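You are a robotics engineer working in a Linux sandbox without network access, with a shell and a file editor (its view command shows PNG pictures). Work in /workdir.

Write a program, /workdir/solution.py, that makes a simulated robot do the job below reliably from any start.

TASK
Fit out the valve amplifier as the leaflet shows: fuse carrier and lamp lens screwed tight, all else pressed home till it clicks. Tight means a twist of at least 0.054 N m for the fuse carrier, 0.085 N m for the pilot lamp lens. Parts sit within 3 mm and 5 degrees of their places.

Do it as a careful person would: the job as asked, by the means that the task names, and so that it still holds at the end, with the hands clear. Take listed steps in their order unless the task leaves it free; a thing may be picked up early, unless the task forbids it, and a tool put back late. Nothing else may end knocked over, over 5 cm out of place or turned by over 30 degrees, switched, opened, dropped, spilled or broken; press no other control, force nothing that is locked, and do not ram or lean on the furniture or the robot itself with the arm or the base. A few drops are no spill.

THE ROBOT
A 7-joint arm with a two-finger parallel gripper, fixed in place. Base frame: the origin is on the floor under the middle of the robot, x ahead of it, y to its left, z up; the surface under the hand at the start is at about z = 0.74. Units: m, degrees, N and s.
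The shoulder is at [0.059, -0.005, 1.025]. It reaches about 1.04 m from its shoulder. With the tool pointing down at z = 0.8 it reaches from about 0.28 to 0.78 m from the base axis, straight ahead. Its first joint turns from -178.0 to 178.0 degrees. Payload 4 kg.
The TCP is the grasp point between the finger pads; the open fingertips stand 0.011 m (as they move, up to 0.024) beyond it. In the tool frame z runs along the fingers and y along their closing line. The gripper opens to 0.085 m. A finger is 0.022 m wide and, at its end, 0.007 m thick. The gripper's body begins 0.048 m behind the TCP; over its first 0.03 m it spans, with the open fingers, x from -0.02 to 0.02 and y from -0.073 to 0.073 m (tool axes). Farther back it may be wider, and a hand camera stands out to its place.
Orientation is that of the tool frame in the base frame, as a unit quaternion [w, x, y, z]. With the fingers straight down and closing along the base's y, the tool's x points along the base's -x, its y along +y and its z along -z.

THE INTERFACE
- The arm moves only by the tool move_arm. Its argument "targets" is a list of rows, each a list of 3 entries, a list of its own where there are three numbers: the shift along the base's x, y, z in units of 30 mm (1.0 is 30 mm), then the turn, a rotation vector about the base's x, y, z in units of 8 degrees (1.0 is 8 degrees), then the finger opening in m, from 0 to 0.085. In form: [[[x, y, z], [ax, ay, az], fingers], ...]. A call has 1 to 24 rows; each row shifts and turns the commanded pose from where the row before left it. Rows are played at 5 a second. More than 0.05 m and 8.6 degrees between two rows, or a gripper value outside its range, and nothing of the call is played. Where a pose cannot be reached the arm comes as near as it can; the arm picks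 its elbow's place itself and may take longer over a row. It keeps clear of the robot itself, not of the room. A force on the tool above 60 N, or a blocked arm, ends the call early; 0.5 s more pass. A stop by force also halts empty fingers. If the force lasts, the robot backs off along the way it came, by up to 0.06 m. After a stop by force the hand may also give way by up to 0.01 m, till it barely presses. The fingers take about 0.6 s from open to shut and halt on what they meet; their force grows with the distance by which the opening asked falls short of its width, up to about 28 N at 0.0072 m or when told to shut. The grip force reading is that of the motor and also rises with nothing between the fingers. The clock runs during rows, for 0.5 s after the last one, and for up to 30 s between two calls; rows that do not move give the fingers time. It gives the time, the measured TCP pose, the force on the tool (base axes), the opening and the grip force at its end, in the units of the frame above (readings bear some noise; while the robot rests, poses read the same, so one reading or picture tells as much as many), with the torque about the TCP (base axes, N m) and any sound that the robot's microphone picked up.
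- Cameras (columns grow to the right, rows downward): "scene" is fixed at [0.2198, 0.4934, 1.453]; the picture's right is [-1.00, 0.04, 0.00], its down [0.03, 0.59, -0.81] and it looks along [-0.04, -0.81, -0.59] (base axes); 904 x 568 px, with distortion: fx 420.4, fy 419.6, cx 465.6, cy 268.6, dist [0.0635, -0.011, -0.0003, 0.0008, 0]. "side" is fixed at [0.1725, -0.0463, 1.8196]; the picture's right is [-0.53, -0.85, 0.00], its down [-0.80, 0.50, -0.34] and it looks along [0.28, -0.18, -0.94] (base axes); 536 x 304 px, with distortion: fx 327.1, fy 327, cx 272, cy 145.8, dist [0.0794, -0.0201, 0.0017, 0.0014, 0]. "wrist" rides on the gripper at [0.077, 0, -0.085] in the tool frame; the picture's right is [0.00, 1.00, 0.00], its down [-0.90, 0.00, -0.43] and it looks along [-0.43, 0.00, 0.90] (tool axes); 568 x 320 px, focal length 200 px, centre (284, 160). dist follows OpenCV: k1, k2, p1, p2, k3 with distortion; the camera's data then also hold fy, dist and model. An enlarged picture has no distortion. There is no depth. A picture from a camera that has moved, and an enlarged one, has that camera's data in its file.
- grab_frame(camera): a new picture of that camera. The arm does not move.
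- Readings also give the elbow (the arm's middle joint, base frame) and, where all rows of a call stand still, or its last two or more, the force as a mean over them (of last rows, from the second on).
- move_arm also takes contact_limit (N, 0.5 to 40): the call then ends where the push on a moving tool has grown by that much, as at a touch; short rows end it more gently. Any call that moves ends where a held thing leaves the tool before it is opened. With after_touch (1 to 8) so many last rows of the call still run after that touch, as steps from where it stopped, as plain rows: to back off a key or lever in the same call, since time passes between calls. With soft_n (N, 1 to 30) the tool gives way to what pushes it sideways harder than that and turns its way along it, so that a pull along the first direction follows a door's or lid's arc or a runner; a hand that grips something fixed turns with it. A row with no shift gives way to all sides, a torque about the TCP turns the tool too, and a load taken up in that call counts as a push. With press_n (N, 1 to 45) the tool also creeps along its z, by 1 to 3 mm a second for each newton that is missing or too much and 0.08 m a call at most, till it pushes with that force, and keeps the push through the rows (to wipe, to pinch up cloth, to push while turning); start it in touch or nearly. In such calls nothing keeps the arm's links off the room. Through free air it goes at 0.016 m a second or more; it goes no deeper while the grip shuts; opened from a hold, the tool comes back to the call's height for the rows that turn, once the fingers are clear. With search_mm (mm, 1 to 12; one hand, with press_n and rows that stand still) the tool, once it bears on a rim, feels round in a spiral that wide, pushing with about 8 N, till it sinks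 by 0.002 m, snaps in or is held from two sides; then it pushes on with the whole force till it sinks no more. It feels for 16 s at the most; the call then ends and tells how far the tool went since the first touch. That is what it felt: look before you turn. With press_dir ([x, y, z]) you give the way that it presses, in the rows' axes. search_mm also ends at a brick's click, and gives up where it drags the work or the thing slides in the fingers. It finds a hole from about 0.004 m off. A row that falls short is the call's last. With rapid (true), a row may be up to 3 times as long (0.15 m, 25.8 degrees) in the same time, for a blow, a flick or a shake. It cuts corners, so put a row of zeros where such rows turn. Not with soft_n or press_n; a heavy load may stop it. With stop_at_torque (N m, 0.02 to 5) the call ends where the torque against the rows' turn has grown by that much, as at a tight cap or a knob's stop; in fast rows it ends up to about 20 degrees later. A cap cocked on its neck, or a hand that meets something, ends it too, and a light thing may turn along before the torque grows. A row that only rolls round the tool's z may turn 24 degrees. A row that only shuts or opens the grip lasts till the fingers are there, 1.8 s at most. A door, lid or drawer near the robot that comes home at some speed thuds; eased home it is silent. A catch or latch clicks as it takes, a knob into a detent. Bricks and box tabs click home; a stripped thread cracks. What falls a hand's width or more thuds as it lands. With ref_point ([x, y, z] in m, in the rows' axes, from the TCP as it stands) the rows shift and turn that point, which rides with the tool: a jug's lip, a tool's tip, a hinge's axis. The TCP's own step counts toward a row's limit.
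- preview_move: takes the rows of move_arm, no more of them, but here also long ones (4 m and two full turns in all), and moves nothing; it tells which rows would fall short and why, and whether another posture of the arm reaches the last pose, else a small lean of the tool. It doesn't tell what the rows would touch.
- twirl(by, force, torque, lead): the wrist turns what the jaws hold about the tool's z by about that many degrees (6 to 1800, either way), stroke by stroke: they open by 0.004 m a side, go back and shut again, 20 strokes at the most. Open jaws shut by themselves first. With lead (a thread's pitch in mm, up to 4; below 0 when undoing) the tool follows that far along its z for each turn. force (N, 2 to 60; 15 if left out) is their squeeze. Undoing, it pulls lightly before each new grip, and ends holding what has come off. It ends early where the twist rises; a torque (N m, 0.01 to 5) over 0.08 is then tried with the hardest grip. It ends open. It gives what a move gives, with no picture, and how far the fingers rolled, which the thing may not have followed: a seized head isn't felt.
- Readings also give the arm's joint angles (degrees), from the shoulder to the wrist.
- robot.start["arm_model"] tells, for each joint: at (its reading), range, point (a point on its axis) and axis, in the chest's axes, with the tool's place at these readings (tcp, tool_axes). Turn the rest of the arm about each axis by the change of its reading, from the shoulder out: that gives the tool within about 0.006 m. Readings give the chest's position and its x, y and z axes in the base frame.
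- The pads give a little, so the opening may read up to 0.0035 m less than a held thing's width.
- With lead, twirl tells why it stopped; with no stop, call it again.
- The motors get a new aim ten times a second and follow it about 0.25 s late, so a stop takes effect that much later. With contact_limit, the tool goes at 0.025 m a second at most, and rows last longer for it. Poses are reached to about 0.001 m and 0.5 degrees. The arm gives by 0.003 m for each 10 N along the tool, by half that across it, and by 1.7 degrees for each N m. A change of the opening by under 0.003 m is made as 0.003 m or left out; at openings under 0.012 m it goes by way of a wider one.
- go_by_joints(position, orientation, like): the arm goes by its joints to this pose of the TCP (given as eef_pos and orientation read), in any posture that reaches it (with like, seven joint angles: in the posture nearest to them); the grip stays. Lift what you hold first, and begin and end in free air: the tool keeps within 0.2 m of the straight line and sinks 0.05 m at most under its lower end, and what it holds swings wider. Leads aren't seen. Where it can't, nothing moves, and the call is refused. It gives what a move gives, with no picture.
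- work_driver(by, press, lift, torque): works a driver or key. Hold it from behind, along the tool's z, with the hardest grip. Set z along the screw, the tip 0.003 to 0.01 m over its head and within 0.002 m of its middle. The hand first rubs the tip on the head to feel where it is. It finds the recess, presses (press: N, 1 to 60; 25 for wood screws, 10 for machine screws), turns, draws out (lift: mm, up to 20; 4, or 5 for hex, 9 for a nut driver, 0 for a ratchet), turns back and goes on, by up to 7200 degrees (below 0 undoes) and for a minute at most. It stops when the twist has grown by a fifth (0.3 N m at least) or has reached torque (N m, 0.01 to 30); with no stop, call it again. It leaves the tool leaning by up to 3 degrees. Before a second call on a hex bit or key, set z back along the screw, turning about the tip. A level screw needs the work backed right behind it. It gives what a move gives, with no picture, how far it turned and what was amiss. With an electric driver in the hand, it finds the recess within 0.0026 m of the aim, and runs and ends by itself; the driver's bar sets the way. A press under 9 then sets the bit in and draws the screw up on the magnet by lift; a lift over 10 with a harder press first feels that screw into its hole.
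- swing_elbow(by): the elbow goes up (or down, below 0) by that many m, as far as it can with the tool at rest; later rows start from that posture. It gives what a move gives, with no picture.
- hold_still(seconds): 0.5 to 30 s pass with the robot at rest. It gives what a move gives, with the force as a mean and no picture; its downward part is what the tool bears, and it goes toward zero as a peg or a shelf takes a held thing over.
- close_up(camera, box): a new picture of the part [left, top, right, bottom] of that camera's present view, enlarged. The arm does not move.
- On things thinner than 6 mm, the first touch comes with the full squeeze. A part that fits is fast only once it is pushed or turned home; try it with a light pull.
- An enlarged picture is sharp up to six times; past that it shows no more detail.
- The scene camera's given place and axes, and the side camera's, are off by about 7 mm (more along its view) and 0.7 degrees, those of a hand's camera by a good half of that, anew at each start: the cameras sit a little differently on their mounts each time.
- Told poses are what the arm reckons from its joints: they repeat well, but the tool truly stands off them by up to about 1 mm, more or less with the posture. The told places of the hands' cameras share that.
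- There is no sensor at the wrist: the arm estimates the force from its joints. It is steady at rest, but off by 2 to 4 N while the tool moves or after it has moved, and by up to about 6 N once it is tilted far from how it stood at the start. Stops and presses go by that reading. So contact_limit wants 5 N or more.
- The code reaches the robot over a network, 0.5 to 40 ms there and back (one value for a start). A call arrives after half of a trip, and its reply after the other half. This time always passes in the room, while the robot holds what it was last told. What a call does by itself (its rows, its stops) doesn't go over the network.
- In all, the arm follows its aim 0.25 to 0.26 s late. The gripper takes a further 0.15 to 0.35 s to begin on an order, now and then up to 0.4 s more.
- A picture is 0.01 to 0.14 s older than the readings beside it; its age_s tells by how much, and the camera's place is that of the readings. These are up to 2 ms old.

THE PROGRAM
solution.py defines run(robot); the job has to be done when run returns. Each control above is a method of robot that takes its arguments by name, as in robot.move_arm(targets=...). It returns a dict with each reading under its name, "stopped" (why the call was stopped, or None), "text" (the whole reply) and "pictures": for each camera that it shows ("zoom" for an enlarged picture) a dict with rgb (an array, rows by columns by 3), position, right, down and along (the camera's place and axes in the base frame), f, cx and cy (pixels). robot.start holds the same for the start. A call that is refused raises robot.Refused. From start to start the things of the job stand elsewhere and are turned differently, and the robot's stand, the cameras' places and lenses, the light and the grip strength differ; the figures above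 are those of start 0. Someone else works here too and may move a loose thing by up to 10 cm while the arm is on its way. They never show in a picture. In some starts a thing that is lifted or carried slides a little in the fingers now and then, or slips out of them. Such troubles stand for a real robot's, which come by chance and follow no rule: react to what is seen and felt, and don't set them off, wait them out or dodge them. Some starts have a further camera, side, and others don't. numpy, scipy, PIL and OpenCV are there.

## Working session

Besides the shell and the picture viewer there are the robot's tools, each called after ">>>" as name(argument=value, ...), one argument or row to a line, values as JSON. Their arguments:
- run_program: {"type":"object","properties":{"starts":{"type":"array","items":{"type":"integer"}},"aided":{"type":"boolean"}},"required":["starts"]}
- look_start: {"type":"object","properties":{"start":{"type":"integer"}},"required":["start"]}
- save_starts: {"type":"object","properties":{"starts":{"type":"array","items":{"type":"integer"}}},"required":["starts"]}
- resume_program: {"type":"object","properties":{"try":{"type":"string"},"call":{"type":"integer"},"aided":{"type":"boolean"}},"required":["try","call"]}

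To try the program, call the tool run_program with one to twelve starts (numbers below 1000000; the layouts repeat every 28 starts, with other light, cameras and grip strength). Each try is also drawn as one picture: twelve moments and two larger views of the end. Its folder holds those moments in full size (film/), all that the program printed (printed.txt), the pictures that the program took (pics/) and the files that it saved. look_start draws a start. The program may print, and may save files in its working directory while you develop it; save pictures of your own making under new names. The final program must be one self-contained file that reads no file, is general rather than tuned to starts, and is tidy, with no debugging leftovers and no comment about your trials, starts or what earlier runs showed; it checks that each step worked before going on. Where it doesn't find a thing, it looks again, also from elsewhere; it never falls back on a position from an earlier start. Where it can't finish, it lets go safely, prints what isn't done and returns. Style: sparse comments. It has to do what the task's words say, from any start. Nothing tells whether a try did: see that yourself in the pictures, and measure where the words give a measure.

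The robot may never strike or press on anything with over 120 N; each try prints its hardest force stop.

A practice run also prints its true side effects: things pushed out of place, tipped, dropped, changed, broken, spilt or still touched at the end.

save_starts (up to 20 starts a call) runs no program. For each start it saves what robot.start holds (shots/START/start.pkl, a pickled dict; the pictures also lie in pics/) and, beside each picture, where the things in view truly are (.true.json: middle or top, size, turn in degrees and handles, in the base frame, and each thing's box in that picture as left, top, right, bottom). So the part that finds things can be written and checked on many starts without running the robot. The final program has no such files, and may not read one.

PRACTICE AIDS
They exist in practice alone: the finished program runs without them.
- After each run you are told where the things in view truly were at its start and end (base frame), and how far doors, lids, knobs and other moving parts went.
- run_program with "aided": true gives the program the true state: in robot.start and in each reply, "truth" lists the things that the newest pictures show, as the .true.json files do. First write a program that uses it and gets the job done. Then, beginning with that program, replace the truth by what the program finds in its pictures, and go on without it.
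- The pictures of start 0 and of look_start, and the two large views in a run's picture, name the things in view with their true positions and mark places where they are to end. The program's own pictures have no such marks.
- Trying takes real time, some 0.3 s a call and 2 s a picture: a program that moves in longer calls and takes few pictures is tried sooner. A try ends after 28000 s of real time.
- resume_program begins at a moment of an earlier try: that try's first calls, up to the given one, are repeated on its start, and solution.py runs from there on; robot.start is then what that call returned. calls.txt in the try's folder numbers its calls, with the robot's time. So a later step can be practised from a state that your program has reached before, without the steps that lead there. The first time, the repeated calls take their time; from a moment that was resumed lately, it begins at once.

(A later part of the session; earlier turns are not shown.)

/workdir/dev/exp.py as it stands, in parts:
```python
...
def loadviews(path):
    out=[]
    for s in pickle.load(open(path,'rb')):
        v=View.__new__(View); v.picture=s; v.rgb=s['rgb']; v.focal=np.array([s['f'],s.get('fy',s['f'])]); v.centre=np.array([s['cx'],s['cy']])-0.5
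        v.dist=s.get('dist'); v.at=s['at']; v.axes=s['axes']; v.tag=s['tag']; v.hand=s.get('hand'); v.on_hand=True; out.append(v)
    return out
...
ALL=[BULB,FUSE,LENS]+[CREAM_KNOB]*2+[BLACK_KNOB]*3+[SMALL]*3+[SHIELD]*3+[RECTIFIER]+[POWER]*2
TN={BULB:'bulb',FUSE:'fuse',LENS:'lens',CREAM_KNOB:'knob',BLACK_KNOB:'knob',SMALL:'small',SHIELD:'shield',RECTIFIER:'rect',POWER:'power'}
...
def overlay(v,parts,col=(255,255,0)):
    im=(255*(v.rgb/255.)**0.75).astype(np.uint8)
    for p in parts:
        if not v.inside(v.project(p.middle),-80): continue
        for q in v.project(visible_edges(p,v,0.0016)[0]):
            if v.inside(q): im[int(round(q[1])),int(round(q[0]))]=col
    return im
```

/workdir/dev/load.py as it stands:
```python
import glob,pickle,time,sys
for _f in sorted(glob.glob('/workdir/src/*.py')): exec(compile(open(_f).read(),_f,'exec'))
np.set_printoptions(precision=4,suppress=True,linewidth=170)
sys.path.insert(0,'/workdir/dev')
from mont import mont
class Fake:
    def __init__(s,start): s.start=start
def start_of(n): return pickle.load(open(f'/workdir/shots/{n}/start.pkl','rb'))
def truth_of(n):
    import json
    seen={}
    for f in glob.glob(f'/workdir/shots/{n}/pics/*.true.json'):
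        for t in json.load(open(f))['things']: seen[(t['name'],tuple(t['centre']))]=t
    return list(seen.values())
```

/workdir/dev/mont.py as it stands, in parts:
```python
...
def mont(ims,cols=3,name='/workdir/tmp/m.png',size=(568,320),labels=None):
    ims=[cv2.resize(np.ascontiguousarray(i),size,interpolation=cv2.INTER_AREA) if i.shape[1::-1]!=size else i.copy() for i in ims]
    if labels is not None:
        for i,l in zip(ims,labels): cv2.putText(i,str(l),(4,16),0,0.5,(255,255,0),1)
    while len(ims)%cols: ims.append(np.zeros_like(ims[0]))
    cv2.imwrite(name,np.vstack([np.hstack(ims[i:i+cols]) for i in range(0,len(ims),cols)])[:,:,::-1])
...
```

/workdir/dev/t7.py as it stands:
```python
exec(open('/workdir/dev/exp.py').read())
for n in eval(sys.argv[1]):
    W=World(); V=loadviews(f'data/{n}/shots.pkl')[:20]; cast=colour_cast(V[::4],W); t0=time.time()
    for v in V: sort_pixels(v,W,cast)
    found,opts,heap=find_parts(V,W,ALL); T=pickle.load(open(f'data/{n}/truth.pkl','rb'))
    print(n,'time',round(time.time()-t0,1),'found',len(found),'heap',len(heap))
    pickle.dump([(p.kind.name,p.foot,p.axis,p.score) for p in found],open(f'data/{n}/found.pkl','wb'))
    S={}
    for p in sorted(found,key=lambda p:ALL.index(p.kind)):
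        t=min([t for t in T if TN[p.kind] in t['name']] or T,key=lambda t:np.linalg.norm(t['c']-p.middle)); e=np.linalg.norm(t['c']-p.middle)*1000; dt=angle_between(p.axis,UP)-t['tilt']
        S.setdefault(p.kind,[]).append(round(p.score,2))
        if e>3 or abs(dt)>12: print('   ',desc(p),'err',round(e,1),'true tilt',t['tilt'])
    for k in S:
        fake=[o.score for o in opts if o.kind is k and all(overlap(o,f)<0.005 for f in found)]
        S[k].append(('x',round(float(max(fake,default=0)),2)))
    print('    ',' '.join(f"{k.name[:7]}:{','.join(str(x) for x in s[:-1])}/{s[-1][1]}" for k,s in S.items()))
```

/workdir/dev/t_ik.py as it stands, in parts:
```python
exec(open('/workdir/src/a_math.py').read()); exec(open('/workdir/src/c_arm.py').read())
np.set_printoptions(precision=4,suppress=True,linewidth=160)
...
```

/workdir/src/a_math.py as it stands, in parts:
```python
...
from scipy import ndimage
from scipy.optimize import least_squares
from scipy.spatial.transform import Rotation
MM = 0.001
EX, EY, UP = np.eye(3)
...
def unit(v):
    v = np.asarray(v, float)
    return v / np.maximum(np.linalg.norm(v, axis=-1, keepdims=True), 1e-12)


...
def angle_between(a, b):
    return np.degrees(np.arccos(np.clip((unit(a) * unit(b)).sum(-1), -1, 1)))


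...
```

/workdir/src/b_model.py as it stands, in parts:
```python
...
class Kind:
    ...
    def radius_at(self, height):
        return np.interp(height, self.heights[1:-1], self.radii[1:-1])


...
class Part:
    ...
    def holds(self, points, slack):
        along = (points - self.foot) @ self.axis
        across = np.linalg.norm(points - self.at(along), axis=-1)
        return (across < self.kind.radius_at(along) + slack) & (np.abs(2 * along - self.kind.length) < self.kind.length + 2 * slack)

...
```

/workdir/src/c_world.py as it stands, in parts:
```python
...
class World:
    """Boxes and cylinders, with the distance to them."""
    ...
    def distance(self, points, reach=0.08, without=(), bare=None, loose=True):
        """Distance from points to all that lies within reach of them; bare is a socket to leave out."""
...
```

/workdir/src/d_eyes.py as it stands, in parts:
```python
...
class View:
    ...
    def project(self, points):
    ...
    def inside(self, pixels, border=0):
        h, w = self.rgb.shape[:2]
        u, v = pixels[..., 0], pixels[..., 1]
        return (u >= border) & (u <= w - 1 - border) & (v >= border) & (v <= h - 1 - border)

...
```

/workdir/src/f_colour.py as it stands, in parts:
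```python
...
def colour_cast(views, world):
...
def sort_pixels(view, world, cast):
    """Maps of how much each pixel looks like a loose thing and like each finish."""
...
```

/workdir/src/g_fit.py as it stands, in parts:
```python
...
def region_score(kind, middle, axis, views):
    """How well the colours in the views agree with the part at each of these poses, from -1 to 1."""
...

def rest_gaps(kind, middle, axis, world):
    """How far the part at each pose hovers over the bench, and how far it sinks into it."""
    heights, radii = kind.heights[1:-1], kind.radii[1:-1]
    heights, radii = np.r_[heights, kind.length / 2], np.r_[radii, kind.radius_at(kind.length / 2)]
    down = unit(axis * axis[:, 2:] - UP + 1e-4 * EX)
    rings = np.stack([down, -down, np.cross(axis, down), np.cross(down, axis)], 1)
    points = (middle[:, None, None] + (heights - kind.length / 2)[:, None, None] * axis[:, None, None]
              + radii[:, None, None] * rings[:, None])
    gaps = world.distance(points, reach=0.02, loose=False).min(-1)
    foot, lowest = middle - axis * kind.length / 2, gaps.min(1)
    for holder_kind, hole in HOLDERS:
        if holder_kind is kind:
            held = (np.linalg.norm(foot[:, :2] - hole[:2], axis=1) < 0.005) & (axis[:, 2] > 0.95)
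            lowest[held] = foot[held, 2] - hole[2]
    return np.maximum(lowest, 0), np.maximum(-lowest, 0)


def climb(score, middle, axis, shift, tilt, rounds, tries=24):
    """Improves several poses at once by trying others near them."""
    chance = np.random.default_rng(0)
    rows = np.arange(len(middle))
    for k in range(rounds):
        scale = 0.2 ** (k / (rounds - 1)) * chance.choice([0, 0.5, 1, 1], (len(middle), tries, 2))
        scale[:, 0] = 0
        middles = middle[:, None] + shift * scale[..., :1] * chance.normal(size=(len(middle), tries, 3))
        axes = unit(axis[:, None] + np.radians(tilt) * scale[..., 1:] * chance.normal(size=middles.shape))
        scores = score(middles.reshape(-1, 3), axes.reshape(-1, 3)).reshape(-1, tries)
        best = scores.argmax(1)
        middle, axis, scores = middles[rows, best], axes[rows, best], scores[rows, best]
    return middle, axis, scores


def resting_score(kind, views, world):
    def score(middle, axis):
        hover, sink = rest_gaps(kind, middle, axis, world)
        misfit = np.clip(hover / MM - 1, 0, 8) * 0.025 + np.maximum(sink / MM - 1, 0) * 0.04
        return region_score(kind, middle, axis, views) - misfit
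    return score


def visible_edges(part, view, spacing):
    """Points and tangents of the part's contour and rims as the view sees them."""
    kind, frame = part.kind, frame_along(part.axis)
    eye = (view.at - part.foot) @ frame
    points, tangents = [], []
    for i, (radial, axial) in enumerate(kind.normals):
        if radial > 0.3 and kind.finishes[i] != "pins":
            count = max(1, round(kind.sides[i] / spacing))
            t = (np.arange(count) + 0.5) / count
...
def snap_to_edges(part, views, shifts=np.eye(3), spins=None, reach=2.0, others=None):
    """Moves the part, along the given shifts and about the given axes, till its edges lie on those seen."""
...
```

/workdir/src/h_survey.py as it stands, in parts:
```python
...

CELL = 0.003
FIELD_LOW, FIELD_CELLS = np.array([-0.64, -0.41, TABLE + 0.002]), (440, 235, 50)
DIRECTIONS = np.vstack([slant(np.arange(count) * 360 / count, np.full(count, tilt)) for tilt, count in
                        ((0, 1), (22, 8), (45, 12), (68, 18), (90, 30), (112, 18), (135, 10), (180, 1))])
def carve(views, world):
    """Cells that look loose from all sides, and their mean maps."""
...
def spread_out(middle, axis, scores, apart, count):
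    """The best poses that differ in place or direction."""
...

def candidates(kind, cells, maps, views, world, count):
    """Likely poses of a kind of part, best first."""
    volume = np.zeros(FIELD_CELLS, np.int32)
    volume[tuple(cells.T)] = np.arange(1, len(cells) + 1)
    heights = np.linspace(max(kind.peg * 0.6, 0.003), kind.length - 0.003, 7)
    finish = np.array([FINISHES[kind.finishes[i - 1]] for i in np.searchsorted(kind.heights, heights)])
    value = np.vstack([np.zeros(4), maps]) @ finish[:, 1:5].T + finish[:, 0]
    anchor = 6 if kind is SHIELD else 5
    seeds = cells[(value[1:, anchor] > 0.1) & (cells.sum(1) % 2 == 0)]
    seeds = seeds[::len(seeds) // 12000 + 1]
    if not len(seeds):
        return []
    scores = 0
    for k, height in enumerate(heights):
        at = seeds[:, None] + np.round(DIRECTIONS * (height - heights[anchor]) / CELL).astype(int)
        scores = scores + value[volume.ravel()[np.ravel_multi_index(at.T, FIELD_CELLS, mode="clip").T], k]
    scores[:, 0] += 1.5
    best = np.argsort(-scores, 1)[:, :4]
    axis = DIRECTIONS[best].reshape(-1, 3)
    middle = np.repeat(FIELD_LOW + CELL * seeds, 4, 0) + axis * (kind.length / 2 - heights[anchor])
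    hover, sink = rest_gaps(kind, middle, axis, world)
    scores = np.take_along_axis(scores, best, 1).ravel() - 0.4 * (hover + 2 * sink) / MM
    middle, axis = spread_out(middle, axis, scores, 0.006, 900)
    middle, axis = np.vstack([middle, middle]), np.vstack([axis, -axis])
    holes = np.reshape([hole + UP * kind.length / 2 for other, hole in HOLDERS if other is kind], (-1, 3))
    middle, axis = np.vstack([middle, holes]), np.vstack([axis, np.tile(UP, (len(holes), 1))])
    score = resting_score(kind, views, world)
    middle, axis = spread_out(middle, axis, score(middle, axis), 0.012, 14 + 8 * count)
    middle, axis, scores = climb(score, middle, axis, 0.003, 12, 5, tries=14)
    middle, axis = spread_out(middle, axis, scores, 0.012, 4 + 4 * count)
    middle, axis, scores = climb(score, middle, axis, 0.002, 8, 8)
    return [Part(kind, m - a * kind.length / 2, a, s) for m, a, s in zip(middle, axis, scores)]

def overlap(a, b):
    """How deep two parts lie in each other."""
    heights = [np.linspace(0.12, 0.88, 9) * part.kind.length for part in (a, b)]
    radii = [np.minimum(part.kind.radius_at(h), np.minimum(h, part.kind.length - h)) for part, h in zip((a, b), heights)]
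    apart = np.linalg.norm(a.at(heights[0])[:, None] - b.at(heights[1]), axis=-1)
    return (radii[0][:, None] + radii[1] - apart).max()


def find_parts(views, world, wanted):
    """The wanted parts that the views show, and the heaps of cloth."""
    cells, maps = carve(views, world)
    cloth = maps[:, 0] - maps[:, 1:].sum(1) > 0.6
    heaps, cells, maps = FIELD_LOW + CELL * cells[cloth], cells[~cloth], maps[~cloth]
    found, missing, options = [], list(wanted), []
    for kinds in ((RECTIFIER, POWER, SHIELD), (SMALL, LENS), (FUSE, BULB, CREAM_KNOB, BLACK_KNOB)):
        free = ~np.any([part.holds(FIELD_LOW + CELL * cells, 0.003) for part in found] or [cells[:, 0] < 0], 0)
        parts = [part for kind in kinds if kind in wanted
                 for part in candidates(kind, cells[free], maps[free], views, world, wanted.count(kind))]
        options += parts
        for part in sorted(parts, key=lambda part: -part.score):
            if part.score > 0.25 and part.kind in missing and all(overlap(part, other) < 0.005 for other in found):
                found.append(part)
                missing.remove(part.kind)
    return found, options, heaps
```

View /workdir/tmp/m.png

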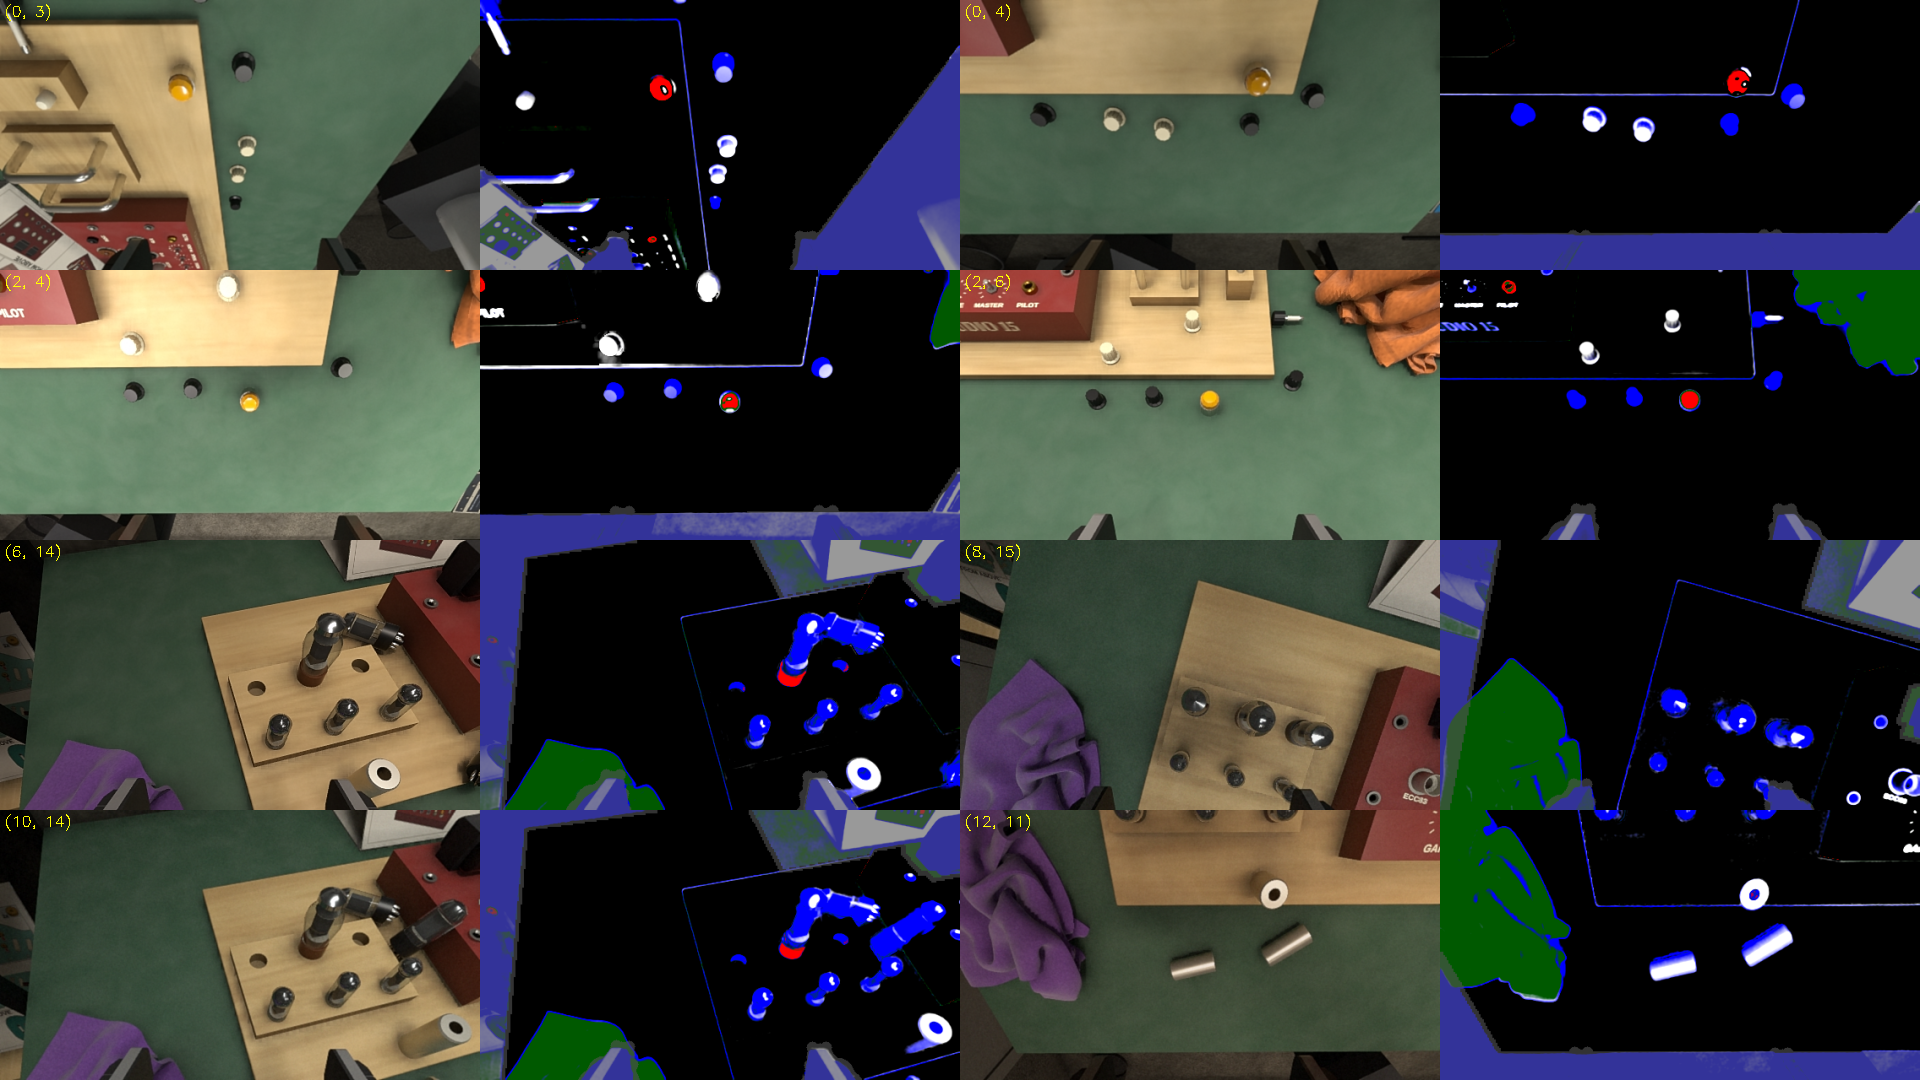

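```bash
cd /workdir; python3 - <<'E'
s=open('src/g_fit.py').read()
old=s[s.index('def rest_gaps'):s.index('def climb')]
new='''def rest_gaps(kind, middle, axis, world, spacing=0.007):
    """How far the part at each pose hovers over the bench, on its lower and its higher side, and sinks in."""
    heights = np.r_[kind.heights[1:-1], np.arange(spacing, kind.length - MM, spacing)]
    radii = np.r_[kind.radii[1:-1], kind.radius_at(heights[len(kind.radii) - 2:])]
    down = unit(axis * axis[:, 2:] - UP + 1e-4 * EX)
    rings = np.stack([down, -down, np.cross(axis, down), np.cross(down, axis)], 1)
    spokes = (heights - kind.length / 2)[:, None, None] * axis[:, None, None] + radii[:, None, None] * rings[:, None]
    gaps = world.distance(middle[:, None, None] + spokes, reach=0.012, loose=False).reshape(len(middle), -1)
    ahead = (spokes * unit(axis * [1, 1, 0] + 1e-4 * EX)[:, None, None]).sum(-1).reshape(gaps.shape)
    sides = np.array([np.where(sign * ahead > -0.1 * kind.length, gaps, 0.012).min(1) for sign in (-1, 1)])
    foot = middle - axis * kind.length / 2
    for holder_kind, hole in HOLDERS:
        if holder_kind is kind:
            held = (np.linalg.norm(foot[:, :2] - hole[:2], axis=1) < 0.005) & (axis[:, 2] > 0.95)
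            sides[:, held] = foot[held, 2] - hole[2]
    return np.maximum(sides.min(0), 0), np.maximum(sides.max(0), 0), np.maximum(-sides.min(0), 0)


'''
s=s.replace(old,new)
old=s[s.index('def resting_score'):s.index('def visible_edges')]
new='''def resting_score(kind, views, world):
    def score(middle, axis):
        hover, teeter, sink = (np.clip(gap / MM - 0.5, 0, None) for gap in rest_gaps(kind, middle, axis, world))
        misfit = 0.02 * np.minimum(hover, 8) + 0.012 * np.minimum(teeter, 5) + 0.04 * sink
        return region_score(kind, middle, axis, views) - misfit
    return score


'''
s=s.replace(old,new)
open('src/g_fit.py','w').write(s)

s=open('src/h_survey.py').read()
old=s[s.index('    best = np.argsort(-scores, 1)[:, :4]'):s.index('    middle, axis = np.vstack([middle, middle])')]
new='''    best = np.argpartition(-scores, 3, 1)[:, :3]
    axis = DIRECTIONS[best].reshape(-1, 3)
    middle = np.repeat(FIELD_LOW + CELL * seeds, 3, 0) + axis * (kind.length / 2 - heights[anchor])
    scores = np.take_along_axis(scores, best, 1).ravel()
    order = np.argsort(-scores)
    order = order[np.unique(np.c_[middle // 0.005, axis // 0.5][order], axis=0, return_index=True)[1]]
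    order = order[np.argsort(-scores[order])[:5000]]
    middle, axis, scores = middle[order], axis[order], scores[order]
    hover, _, sink = rest_gaps(kind, middle, axis, world, spacing=kind.length / 2)
    middle, axis = spread_out(middle, axis, scores - 0.4 * (hover + 2 * sink) / MM, 0.006, 700)
'''
s=s.replace(old,new)
old=s[s.index('def find_parts'):]
new='''def best_set(options, wanted):
    """The choice of parts, clear of each other, that explains the most."""
    options = [part for part in options if part.score > LEAST_SCORE]
    if not options:
        return []
    kinds = set(wanted)
    rules = [[part.kind is kind for part in options] for kind in kinds]
    for a, b in itertools.combinations(options, 2):
        if np.linalg.norm(a.middle - b.middle) < (a.kind.length + b.kind.length) / 2 and overlap(a, b) > 0.005:
            rules.append([part in (a, b) for part in options])
    limits = [wanted.count(kind) for kind in kinds] + [1] * (len(rules) - len(kinds))
    gains = [(part.score - 0.8 * LEAST_SCORE) * (part.kind.length * part.kind.radius / MM ** 2) ** 0.5 for part in options]
    choice = milp(-np.array(gains), integrality=1, bounds=(0, 1), constraints=(np.array(rules, float), 0, limits))
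    return [part for part, taken in zip(options, choice.x) if taken > 0.5]


def find_parts(views, world, wanted):
    """The wanted parts that the views show, and the heaps of cloth."""
    cells, maps = carve(views, world)
    cloth = maps[:, 0] - maps[:, 1:].sum(1) > 0.6
    heaps = FIELD_LOW + CELL * cells[cloth]
    found, options, free = [], [], ~cloth
    for kinds in ((RECTIFIER, POWER, SHIELD), (SMALL, LENS), (FUSE, BULB, CREAM_KNOB, BLACK_KNOB)):
        options += [part for kind in kinds if kind in wanted
                    for part in candidates(kind, cells[free], maps[free], views, world, wanted.count(kind))]
        found = best_set(options, wanted)
        for part in found:
            if part.score > 0.4:
                free &= ~part.holds(FIELD_LOW + CELL * cells, 0.003)
    return found, options, heaps
'''
s=s.replace(old,new).replace('CELL = 0.003\n','CELL = 0.003\nLEAST_SCORE = 0.18\n')
open('src/h_survey.py','w').write(s)
s=open('src/a_math.py').read().replace('import least_squares','import least_squares, milp'); open('src/a_math.py','w').write(s)
E
export OMP_NUM_THREADS=1; (python3 dev/t7.py "(0,1,2,4,6)" > tmp/a.txt 2>&1 &  python3 dev/t7.py "(8,9,10,12,13)" > tmp/b.txt 2>&1; wait); cat tmp/a.txt tmp/b.txt
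```

```text
0 time 12.9 found 16 heap 151756
    fuse carrie [430.5  -4.7 756.7] az    6 tilt 114.3 sc 0.63 err 3.4 true tilt 111
    cream knob  [ 228.7 -187.   750.1] az  108 tilt   0.6 sc 0.65 err 58.5 true tilt 0
     fuse ca:0.63/0.0 lamp le:0.56/0.0 cream k:0.66,0.65/0.0 black k:0.6,0.56,0.57/0.0 small v:0.66,0.65,0.64/0.31 valve s:0.77,0.7,0.44/0.0 rectifi:0.5/0.0 power v:0.63,0.57/0.0
1 time 13.3 found 14 heap 165525
    cream knob  [455.1 -84.8 750.2] az  -23 tilt   2.4 sc 0.59 err 148.5 true tilt 0
    small valve [ 274.1 -190.8  749.8] az  180 tilt  90.0 sc 0.62 err 547.3 true tilt 0
    valve shiel [-391.  -135.2  784.7] az   79 tilt   5.5 sc 0.39 err 4.0 true tilt 0
     fuse ca:0.49/0.0 lamp le:0.5/0.0 cream k:0.58,0.59/0.0 black k:0.49/0.0 small v:0.62,0.59,0.56/0.56 valve s:0.73,0.7,0.39/0.0 rectifi:0.45/0.0 power v:0.74,0.57/0.0
2 time 14.8 found 16 heap 179235
    cream knob  [320.  -78.3 763.7] az   53 tilt   1.9 sc 0.52 err 117.8 true tilt 0
    power valve [-210.    15.5  769.2] az  -86 tilt  91.7 sc 0.65 err 3.3 true tilt 92
     pilot b:0.57/0.0 fuse ca:0.52/0.17 lamp le:0.64/0.0 cream k:0.55,0.52/0.0 black k:0.57,0.57,0.51/0.0 small v:0.72,0.7,0.7/0.17 valve s:0.79,0.72/0.05 rectifi:0.47/0.0 power v:0.65,0.56/0.0
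4 time 13.7 found 17 heap 169807
    lamp lens   [449.6 -95.4 757.3] az   95 tilt  14.6 sc 0.70 err 2.4 true tilt 0
    cream knob  [ 159.1 -181.9  749.9] az   41 tilt   2.4 sc 0.59 err 85.2 true tilt 0
    power valve [-206.7  -71.8  769.1] az  -89 tilt  91.5 sc 0.59 err 3.1 true tilt 92
     pilot b:0.54/0.0 fuse ca:0.57/0.43 lamp le:0.7/0.0 cream k:0.59,0.49/0.0 black k:0.62,0.62,0.54/0.0 small v:0.72,0.69,0.66/0.0 valve s:0.76,0.75,0.77/0.0 rectifi:0.53/0.0 power v:0.69,0.59/0.0
6 time 14.9 found 16 heap 177736
    pilot bulb  [384.9 -14.8 787.9] az  -63 tilt  12.4 sc 0.54 err 0.5 true tilt 0
     pilot b:0.54/0.0 fuse ca:0.54/0.0 lamp le:0.7/0.0 cream k:0.71,0.62/0.0 black k:0.67,0.67,0.54/0.0 small v:0.75,0.7,0.67/0.0 valve s:0.73,0.75/0.0 rectifi:0.55/0.0 power v:0.65,0.67/0.0
8 time 13.1 found 17 heap 171182
    cream knob  [ 191.4 -179.5  751.9] az  -72 tilt  95.3 sc 0.49 err 48.0 true tilt 0
    black knob  [ 322.4 -168.8  754.3] az -101 tilt  58.0 sc 0.66 err 1.6 true tilt 43
    small valve [-257.5  -63.9  788.9] az -156 tilt   3.3 sc 0.63 err 3.1 true tilt 0
    valve shiel [-379.4 -194.7  754. ] az   83 tilt  90.9 sc 0.74 err 3.4 true tilt 90
    power valve [-390.3    6.8  797.2] az  -29 tilt   1.0 sc 0.54 err 3.3 true tilt 0
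     pilot b:0.48/0.0 fuse ca:0.58/0.0 lamp le:0.77/0.0 cream k:0.71,0.49/0.0 black k:0.62,0.57,0.66/0.0 small v:0.67,0.66,0.63/0.11 valve s:0.72,0.74,0.68/0.0 rectifi:0.53/0.0 power v:0.54,0.42/0.0
9 time 14.0 found 17 heap 151207
    pilot bulb  [385.2 -14.  788. ] az  -66 tilt  12.2 sc 0.50 err 0.9 true tilt 0
    cream knob  [ 289.3 -186.2  749.6] az   68 tilt   2.3 sc 0.61 err 95.0 true tilt 0
     pilot b:0.5/0.0 fuse ca:0.58/0.0 lamp le:0.73/0.0 cream k:0.68,0.61/0.0 black k:0.69,0.64,0.5/0.0 small v:0.71,0.7,0.68/0.11 valve s:0.76,0.73,0.67/0.0 rectifi:0.55/0.0 power v:0.54,0.46/0.0
10 time 15.2 found 16 heap 166723
    rectifier   [-324.     6.1  804.4] az  -40 tilt   4.0 sc 0.50 err 3.1 true tilt 0
    power valve [-201.4  -19.1  793.1] az  -14 tilt  23.5 sc 0.50 err 3.7 true tilt 30
     pilot b:0.55/0.0 fuse ca:0.58/0.0 lamp le:0.68/0.0 cream k:0.6,0.41/0.0 black k:0.62,0.61,0.58/0.0 small v:0.68,0.68,0.65/0.0 valve s:0.78,0.74/0.0 rectifi:0.5/0.0 power v:0.65,0.5/0.0
12 time 10.7 found 17 heap 167282
    lamp lens   [ 380.5 -183.8  752.5] az  -94 tilt  97.8 sc 0.53 err 3.3 true tilt 90
    cream knob  [ 224.3 -175.2  750.1] az   66 tilt   0.9 sc 0.58 err 73.7 true tilt 0
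    rectifier   [-509.7   75.1  758.6] az   60 tilt  85.2 sc 0.51 err 4.9 true tilt 86
     pilot b:0.54/0.0 fuse ca:0.57/0.0 lamp le:0.53/0.03 cream k:0.68,0.58/0.0 black k:0.61,0.63,0.52/0.0 small v:0.68,0.65,0.62/0.0 valve s:0.78,0.75,0.46/0.0 rectifi:0.51/0.0 power v:0.56,0.52/0.0
13 time 14.7 found 17 heap 179563
    cream knob  [ 161.2 -135.1  763.4] az   48 tilt   1.3 sc 0.54 err 103.1 true tilt 0
     pilot b:0.53/0.0 fuse ca:0.51/0.0 lamp le:0.69/0.0 cream k:0.76,0.54/0.0 black k:0.54,0.51,0.49/0.0 small v:0.61,0.61,0.58/0.0 valve s:0.69,0.64,0.65/0.0 rectifi:0.49/0.0 power v:0.65,0.67/0.0
```

```bash
cd /workdir; cat > dev/t9.py <<'E'
exec(open('/workdir/dev/exp.py').read())
ims=[]
for n,kind in ((0,BULB),(1,BULB),(2,SHIELD),(6,SHIELD),(10,SHIELD)):
    W=World(); V=loadviews(f'data/{n}/shots.pkl')[:20]; cast=colour_cast(V[::4],W)
    for v in V: sort_pixels(v,W,cast)
    T=pickle.load(open(f'data/{n}/truth.pkl','rb'))
    for t in T:
        if TN[kind] in t['name'] and t['tilt']<5:
            m=t['c'][None]; print(n,t['name'],m,region_score(kind,m,UP[None],V),resting_score(kind,V,W)(m,UP[None]),[(i,round(float(region_score(kind,m,UP[None],[v]*3)[0]),2)) for i,v in enumerate(V) if v.inside(v.project(m[0]))])
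            for v in [v for v in V if v.inside(v.project(m[0]),40)][:4]:
                u,w=v.project(m[0]).astype(int); mm=v.maps
                im=np.dstack([mm[...,3]+mm[...,2],mm[...,2],mm[...,1]+mm[...,2]])+0.35*np.maximum(mm[...,:1]-mm[...,1:].sum(-1,keepdims=True),0)*[0,1,0]
                ims+=[v.rgb[w-40:w+40,u-40:u+40],(im.clip(0,1)*255).astype(np.uint8)[w-40:w+40,u-40:u+40]]
mont(ims,8,size=(200,200))
E
python3 dev/t9.py
```

```text
0 pilot bulb [[ 0.385  -0.0143  0.7873]] [0.4243] [0.4215] [(0, 0.28), (1, 0.5), (2, 0.55), (3, 0.44), (5, 0.47)]
1 pilot bulb [[ 0.3856 -0.0151  0.7881]] [0.3964] [0.3964] [(0, 0.32), (1, 0.52), (2, 0.39), (3, 0.26), (5, 0.39), (6, 0.36)]
2 valve shield [[-0.2583 -0.132   0.7837]] [0.4755] [0.4755] [(8, 0.12), (10, 0.5), (11, 0.55), (12, 0.53), (13, 0.51), (14, 0.45), (16, 0.37), (17, 0.48), (18, 0.31)]
6 valve shield [[-0.3248 -0.131   0.7837]] [0.4162] [0.4162] [(10, 0.44), (11, 0.47), (12, 0.46), (13, 0.47), (14, 0.54), (16, 0.31), (17, 0.27), (18, 0.37)]
10 valve shield [[-0.2575 -0.1332  0.7834]] [0.4674] [0.4631] [(10, 0.47), (11, 0.54), (12, 0.47), (13, 0.46), (14, 0.42), (16, 0.33), (17, 0.41), (18, 0.38)]
```

View /workdir/tmp/m.png

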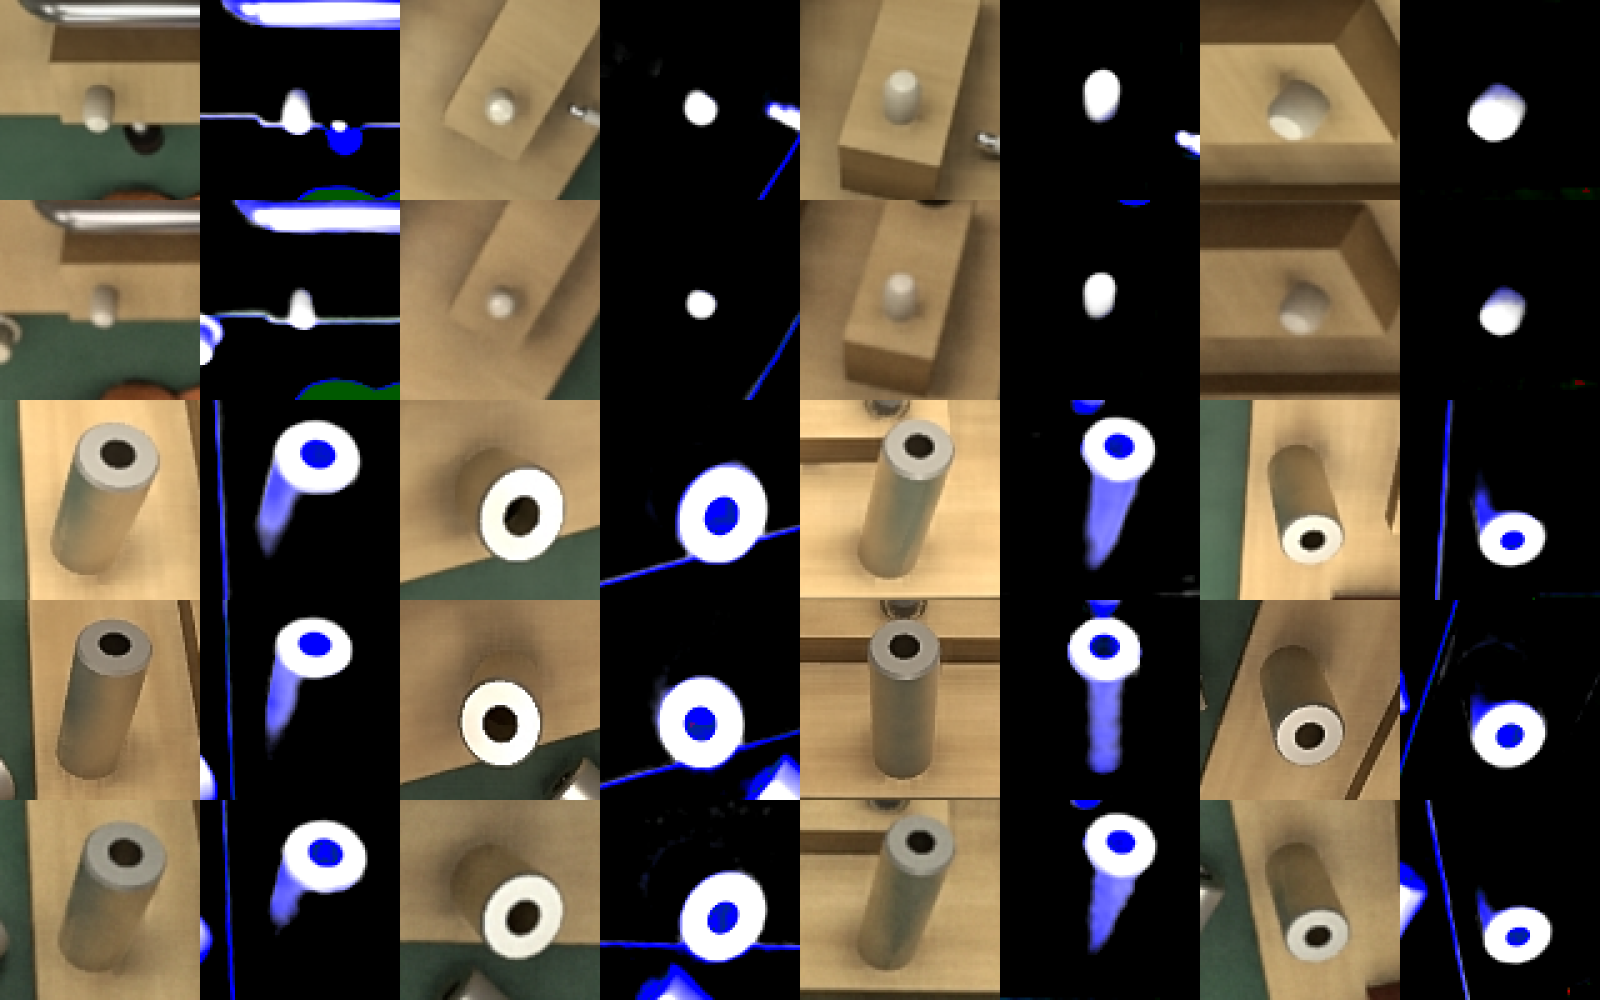

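```bash
cd /workdir; python3 - <<'E'
s=open('src/h_survey.py').read()
old=s[s.index('def candidates'):s.index('def overlap')]
new='''def rough_poses(kind, cells, maps, world):
    """Poses whose axis runs through cells of the right colours: any way round, and standing."""
    volume = np.zeros(FIELD_CELLS, np.int32)
    volume[tuple(cells.T)] = np.arange(1, len(cells) + 1)
    heights = np.linspace(max(kind.peg * 0.6, 0.003), kind.length - 0.003, 7)
    finish = np.array([FINISHES[kind.finishes[i - 1]] for i in np.searchsorted(kind.heights, heights)])
    value = np.vstack([np.zeros(4), maps]) @ finish[:, 1:5].T + finish[:, 0]
    anchor = 6 if kind is SHIELD else 5
    seeds = cells[(value[1:, anchor] > 0.1) & (cells.sum(1) % 2 == 0)]
    seeds = seeds[::len(seeds) // 12000 + 1]
    if not len(seeds):
        return
    scores = 0
    for k, height in enumerate(heights):
        at = seeds[:, None] + np.round(DIRECTIONS * (height - heights[anchor]) / CELL).astype(int)
        scores = scores + value[volume.ravel()[np.ravel_multi_index(at.T, FIELD_CELLS, mode="clip").T], k]
    for best in (np.argpartition(-scores, 3, 1)[:, :3], np.zeros((len(seeds), 1), int)):
        axis = DIRECTIONS[best].reshape(-1, 3)
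        middle = np.repeat(FIELD_LOW + CELL * seeds, best.shape[1], 0) + axis * (kind.length / 2 - heights[anchor])
        merit = np.take_along_axis(scores, best, 1).ravel()
        order = np.argsort(-merit)
        order = order[np.unique(np.c_[middle // 0.005, axis // 0.5][order], axis=0, return_index=True)[1]]
        order = order[np.argsort(-merit[order])[:5000]]
        middle, axis, merit = middle[order], axis[order], merit[order]
        hover, _, sink = rest_gaps(kind, middle, axis, world, spacing=kind.length / 2)
        if best.shape[1] == 1:
            merit[hover + sink > 0.003] -= 100
        middle, axis = spread_out(middle, axis, merit - 0.4 * (hover + 2 * sink) / MM, 0.006, 220 * best.shape[1])
        yield np.vstack([middle, middle]), np.vstack([axis, -axis])


def candidates(kind, cells, maps, views, world, count):
    """Likely poses of a kind of part."""
    score = resting_score(kind, views, world)
    pools = [spread_out(middle, axis, score(middle, axis), 0.012, 8 + 5 * count)
             for middle, axis in rough_poses(kind, cells, maps, world)]
    pools += [(hole[None] + UP * kind.length / 2, UP[None]) for other, hole in HOLDERS if other is kind]
    if not pools:
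        return []
    middle, axis, scores = climb(score, *map(np.vstack, zip(*pools)), 0.003, 12, 5, tries=14)
    middle, axis = spread_out(middle, axis, scores, 0.012, 6 + 4 * count)
    middle, axis, scores = climb(score, middle, axis, 0.002, 8, 8)
    return [Part(kind, m - a * kind.length / 2, a, s) for m, a, s in zip(middle, axis, scores)]


'''
s=s.replace(old,new)
s=s.replace('''            if part.score > 0.4:
''','''            if part.score > 0.35 and (part.kind.radius > 0.012 or part.axis[2] > 0.9):
''')
s=s.replace('''    found, options, free = [], [], ~cloth
''','''    found, options = [], []
    free = ~cloth & (world.distance(FIELD_LOW + CELL * cells, reach=0.005) > 0.003 * (cells[:, 2] > 10))
''')
open('src/h_survey.py','w').write(s)
E
export OMP_NUM_THREADS=1; (python3 dev/t7.py "(0,1,2,4,6)" > tmp/a.txt 2>&1 &  python3 dev/t7.py "(8,9,10,12,13)" > tmp/b.txt 2>&1; wait); cat tmp/a.txt tmp/b.txt | grep -v "cream knob "
```

```text
0 time 14.6 found 17 heap 151756
    fuse carrie [430.   -3.9 755.5] az    1 tilt 109.7 sc 0.64 err 3.2 true tilt 111
     pilot b:0.48/0.0 fuse ca:0.64/0.0 lamp le:0.57/0.13 cream k:0.66,0.65/0.0 black k:0.58,0.56,0.59/0.0 small v:0.67,0.65,0.64/0.0 valve s:0.77,0.7,0.43/0.0 rectifi:0.5/0.0 power v:0.63,0.58/0.0
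1 time 15.9 found 16 heap 165525
     fuse ca:0.51/0.0 lamp le:0.5/0.05 cream k:0.59,0.58/0.0 black k:0.55,0.55,0.49/0.0 small v:0.6,0.56,0.56/0.0 valve s:0.73,0.7,0.38/-0.01 rectifi:0.46/0.0 power v:0.74,0.57/-0.04
2 time 13.4 found 17 heap 179235
     pilot b:0.57/0.0 fuse ca:0.52/0.0 lamp le:0.64/0.13 cream k:0.55,0.52/0.0 black k:0.57,0.57,0.51/0.0 small v:0.73,0.7,0.71/0.0 valve s:0.8,0.72,0.49/0.01 rectifi:0.47/0.0 power v:0.65,0.56/0.0
4 time 14.9 found 17 heap 169807
    power valve [-485.7  105.2  755.3] az   19 tilt  90.7 sc 0.69 err 3.3 true tilt 92
     pilot b:0.55/0.0 fuse ca:0.57/0.44 lamp le:0.73/-0.07 cream k:0.59,0.49/0.0 black k:0.62,0.62,0.54/0.0 small v:0.72,0.69,0.66/0.0 valve s:0.77,0.77,0.75/0.0 rectifi:0.52/0.0 power v:0.69,0.58/0.0
6 time 13.8 found 17 heap 177736
     pilot b:0.54/0.0 fuse ca:0.54/0.0 lamp le:0.7/0.01 cream k:0.75,0.62/0.0 black k:0.67,0.66,0.54/0.0 small v:0.75,0.7,0.66/0.0 valve s:0.74,0.72,0.5/-0.07 rectifi:0.55/0.0 power v:0.67,0.65/0.0
8 time 13.3 found 17 heap 171182
    pilot bulb  [384.3 -14.  788. ] az  -72 tilt  14.3 sc 0.49 err 1.6 true tilt 0
    black knob  [ 322.6 -168.7  754.1] az -100 tilt  59.2 sc 0.66 err 1.8 true tilt 43
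    valve shiel [-379.9 -194.6  753.7] az   82 tilt  89.5 sc 0.74 err 3.1 true tilt 90
     pilot b:0.49/0.0 fuse ca:0.58/0.0 lamp le:0.77/0.0 cream k:0.71,0.49/0.0 black k:0.62,0.57,0.66/0.0 small v:0.67,0.66,0.63/0.07 valve s:0.74,0.69,0.73/0.0 rectifi:0.53/0.0 power v:0.55,0.42/0.0
9 time 12.8 found 17 heap 151207
    pilot bulb  [385.4 -14.  788. ] az  -68 tilt  12.7 sc 0.50 err 0.8 true tilt 0
     pilot b:0.5/0.0 fuse ca:0.58/0.0 lamp le:0.72/0.0 cream k:0.68,0.61/0.0 black k:0.69,0.65,0.51/0.0 small v:0.71,0.7,0.68/0.1 valve s:0.76,0.73,0.66/0.0 rectifi:0.55/0.0 power v:0.54,0.46/0.0
10 time 14.6 found 17 heap 166723
    pilot bulb  [384.9 -14.2 788.1] az  -80 tilt  12.4 sc 0.55 err 2.3 true tilt 0
    lamp lens   [ 450.  -148.3  756.1] az  -45 tilt   8.5 sc 0.68 err 3.6 true tilt 0
    valve shiel [-255.3 -131.3  784.8] az -165 tilt   5.8 sc 0.45 err 3.2 true tilt 0
    power valve [-201.2  -16.9  792.8] az    3 tilt  24.8 sc 0.48 err 4.7 true tilt 30
     pilot b:0.55/0.0 fuse ca:0.58/0.0 lamp le:0.68/0.0 cream k:0.6,0.41/0.0 black k:0.62,0.61,0.58/0.0 small v:0.69,0.68,0.65/0.0 valve s:0.78,0.73,0.45/-0.05 rectifi:0.5/0.0 power v:0.65,0.48/-0.56
12 time 12.9 found 17 heap 167282
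    lamp lens   [ 381.1 -183.7  753.1] az  -97 tilt  98.5 sc 0.53 err 3.7 true tilt 90
    black knob  [ 432.5 -217.7  749.6] az  -29 tilt   3.4 sc 0.62 err 3.0 true tilt 0
    valve shiel [-258.2 -134.8  784.5] az   90 tilt   4.7 sc 0.44 err 3.2 true tilt 0
     pilot b:0.54/0.0 fuse ca:0.56/0.0 lamp le:0.53/0.04 cream k:0.68,0.58/0.0 black k:0.63,0.62,0.51/0.0 small v:0.67,0.65,0.62/0.0 valve s:0.75,0.77,0.44/-0.04 rectifi:0.53/0.0 power v:0.56,0.52/0.0
13 time 15.2 found 17 heap 179563
     pilot b:0.53/0.0 fuse ca:0.54/0.0 lamp le:0.69/0.13 cream k:0.75,0.54/0.0 black k:0.54,0.51,0.5/0.0 small v:0.61,0.61,0.58/0.0 valve s:0.69,0.64,0.65/0.0 rectifi:0.5/0.0 power v:0.67,0.65/0.0
```

```bash
cd /workdir; cat > dev/t10.py <<'E'
exec(open('/workdir/dev/exp.py').read())
import copy
KN={k.name:k for k in ALL}
ims=[];lab=[]
for n in eval(sys.argv[1]):
    W=World(); V=loadviews(f'data/{n}/shots.pkl'); cast=colour_cast(V[:20:4],W)
    F=[Part(KN[k],f,a,s) for k,f,a,s in pickle.load(open(f'data/{n}/found.pkl','rb'))]; W.parts=F
    T=pickle.load(open(f'data/{n}/truth.pkl','rb'))
    for i in range(20,len(V),3):
        vs=[sort_pixels(v,W,cast) for v in V[i:i+3]]
        if len(sys.argv)>2 and sys.argv[2] not in vs[0].tag: continue
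        p=min([p for p in F if TN[p.kind] in vs[0].tag] or F,key=lambda p:sum(np.linalg.norm(v.project(p.middle)-[284,160]) for v in vs))
        t=min(T,key=lambda t:np.linalg.norm(t['c']-p.middle))
        t0=time.time(); m,a,s=climb(resting_score(p.kind,vs,W),p.middle[None],p.axis[None],0.0015,6,8,tries=40); p.axis=a[0]; p.foot=m[0]-a[0]*p.kind.length/2
        d0=(p.middle-t['c'])*1000; t1=angle_between(p.axis,UP); ax0=p.axis
        e=snap_to_edges(p,vs,others=W)
        print(n,i,p.kind.name[:10].ljust(10),'reg %.2f'%s[0],d0.round(1),'%.1f'%t1,'| edge %.2f'%e,((p.middle-t['c'])*1000).round(1),'%.1f'%angle_between(p.axis,UP),'true',t['tilt'],'moved %.1f'%angle_between(ax0,p.axis),'%.1fs'%(time.time()-t0))
        for v in vs:
            im=overlay(v,[p]); u=int(np.clip(v.project(p.middle)[0],160,408)); ims.append(im[:,u-160:u+160]); lab.append((n,i))
mont(ims[:24],6,size=(320,320),labels=lab)
E
python3 dev/t10.py "(0,8)"
```

```text
0 20 valve shie reg 0.67 [ 0.  -1.1  0.3] 89.9 | edge 0.35 [ 0.6 -0.  -0.4] 90.1 true 90 moved 1.6 0.1s
0 23 power valv reg 0.58 [ 0.3 -0.8  0.7] 92.2 | edge 0.23 [-0.3 -1.1  0.2] 90.5 true 92 moved 4.3 0.3s
0 26 power valv reg 0.62 [-0.9 -1.3  0.8] 91.9 | edge 0.19 [ 0.4 -1.2  0.3] 91.5 true 92 moved 3.0 0.2s
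0 29 fuse carri reg 0.68 [-2.5 -1.4 -0.7] 106.8 | edge 0.37 [-0.8 -1.3  0.6] 111.8 true 111 moved 5.0 0.1s
8 20 valve shie reg 0.74 [ 1.4  1.1 -0.3] 90.4 | edge 0.41 [ 1.9  1.  -0.2] 89.9 true 90 moved 0.9 0.1s
8 23 black knob reg 0.66 [ 1.1 -0.   0.6] 1.2 | edge 0.30 [ 0.8 -0.2  0.4] 2.5 true 0 moved 1.3 0.1s
8 26 fuse carri reg 0.67 [-0.2 -0.4  0. ] 89.9 | edge 0.23 [ 1.4 -0.1 -0.1] 92.0 true 90 moved 2.2 0.1s
8 29 black knob reg 0.75 [ 1.5 -0.1 -0.7] 37.8 | edge 0.21 [ 1.1 -0.2  0. ] 40.2 true 43 moved 4.9 0.1s
```

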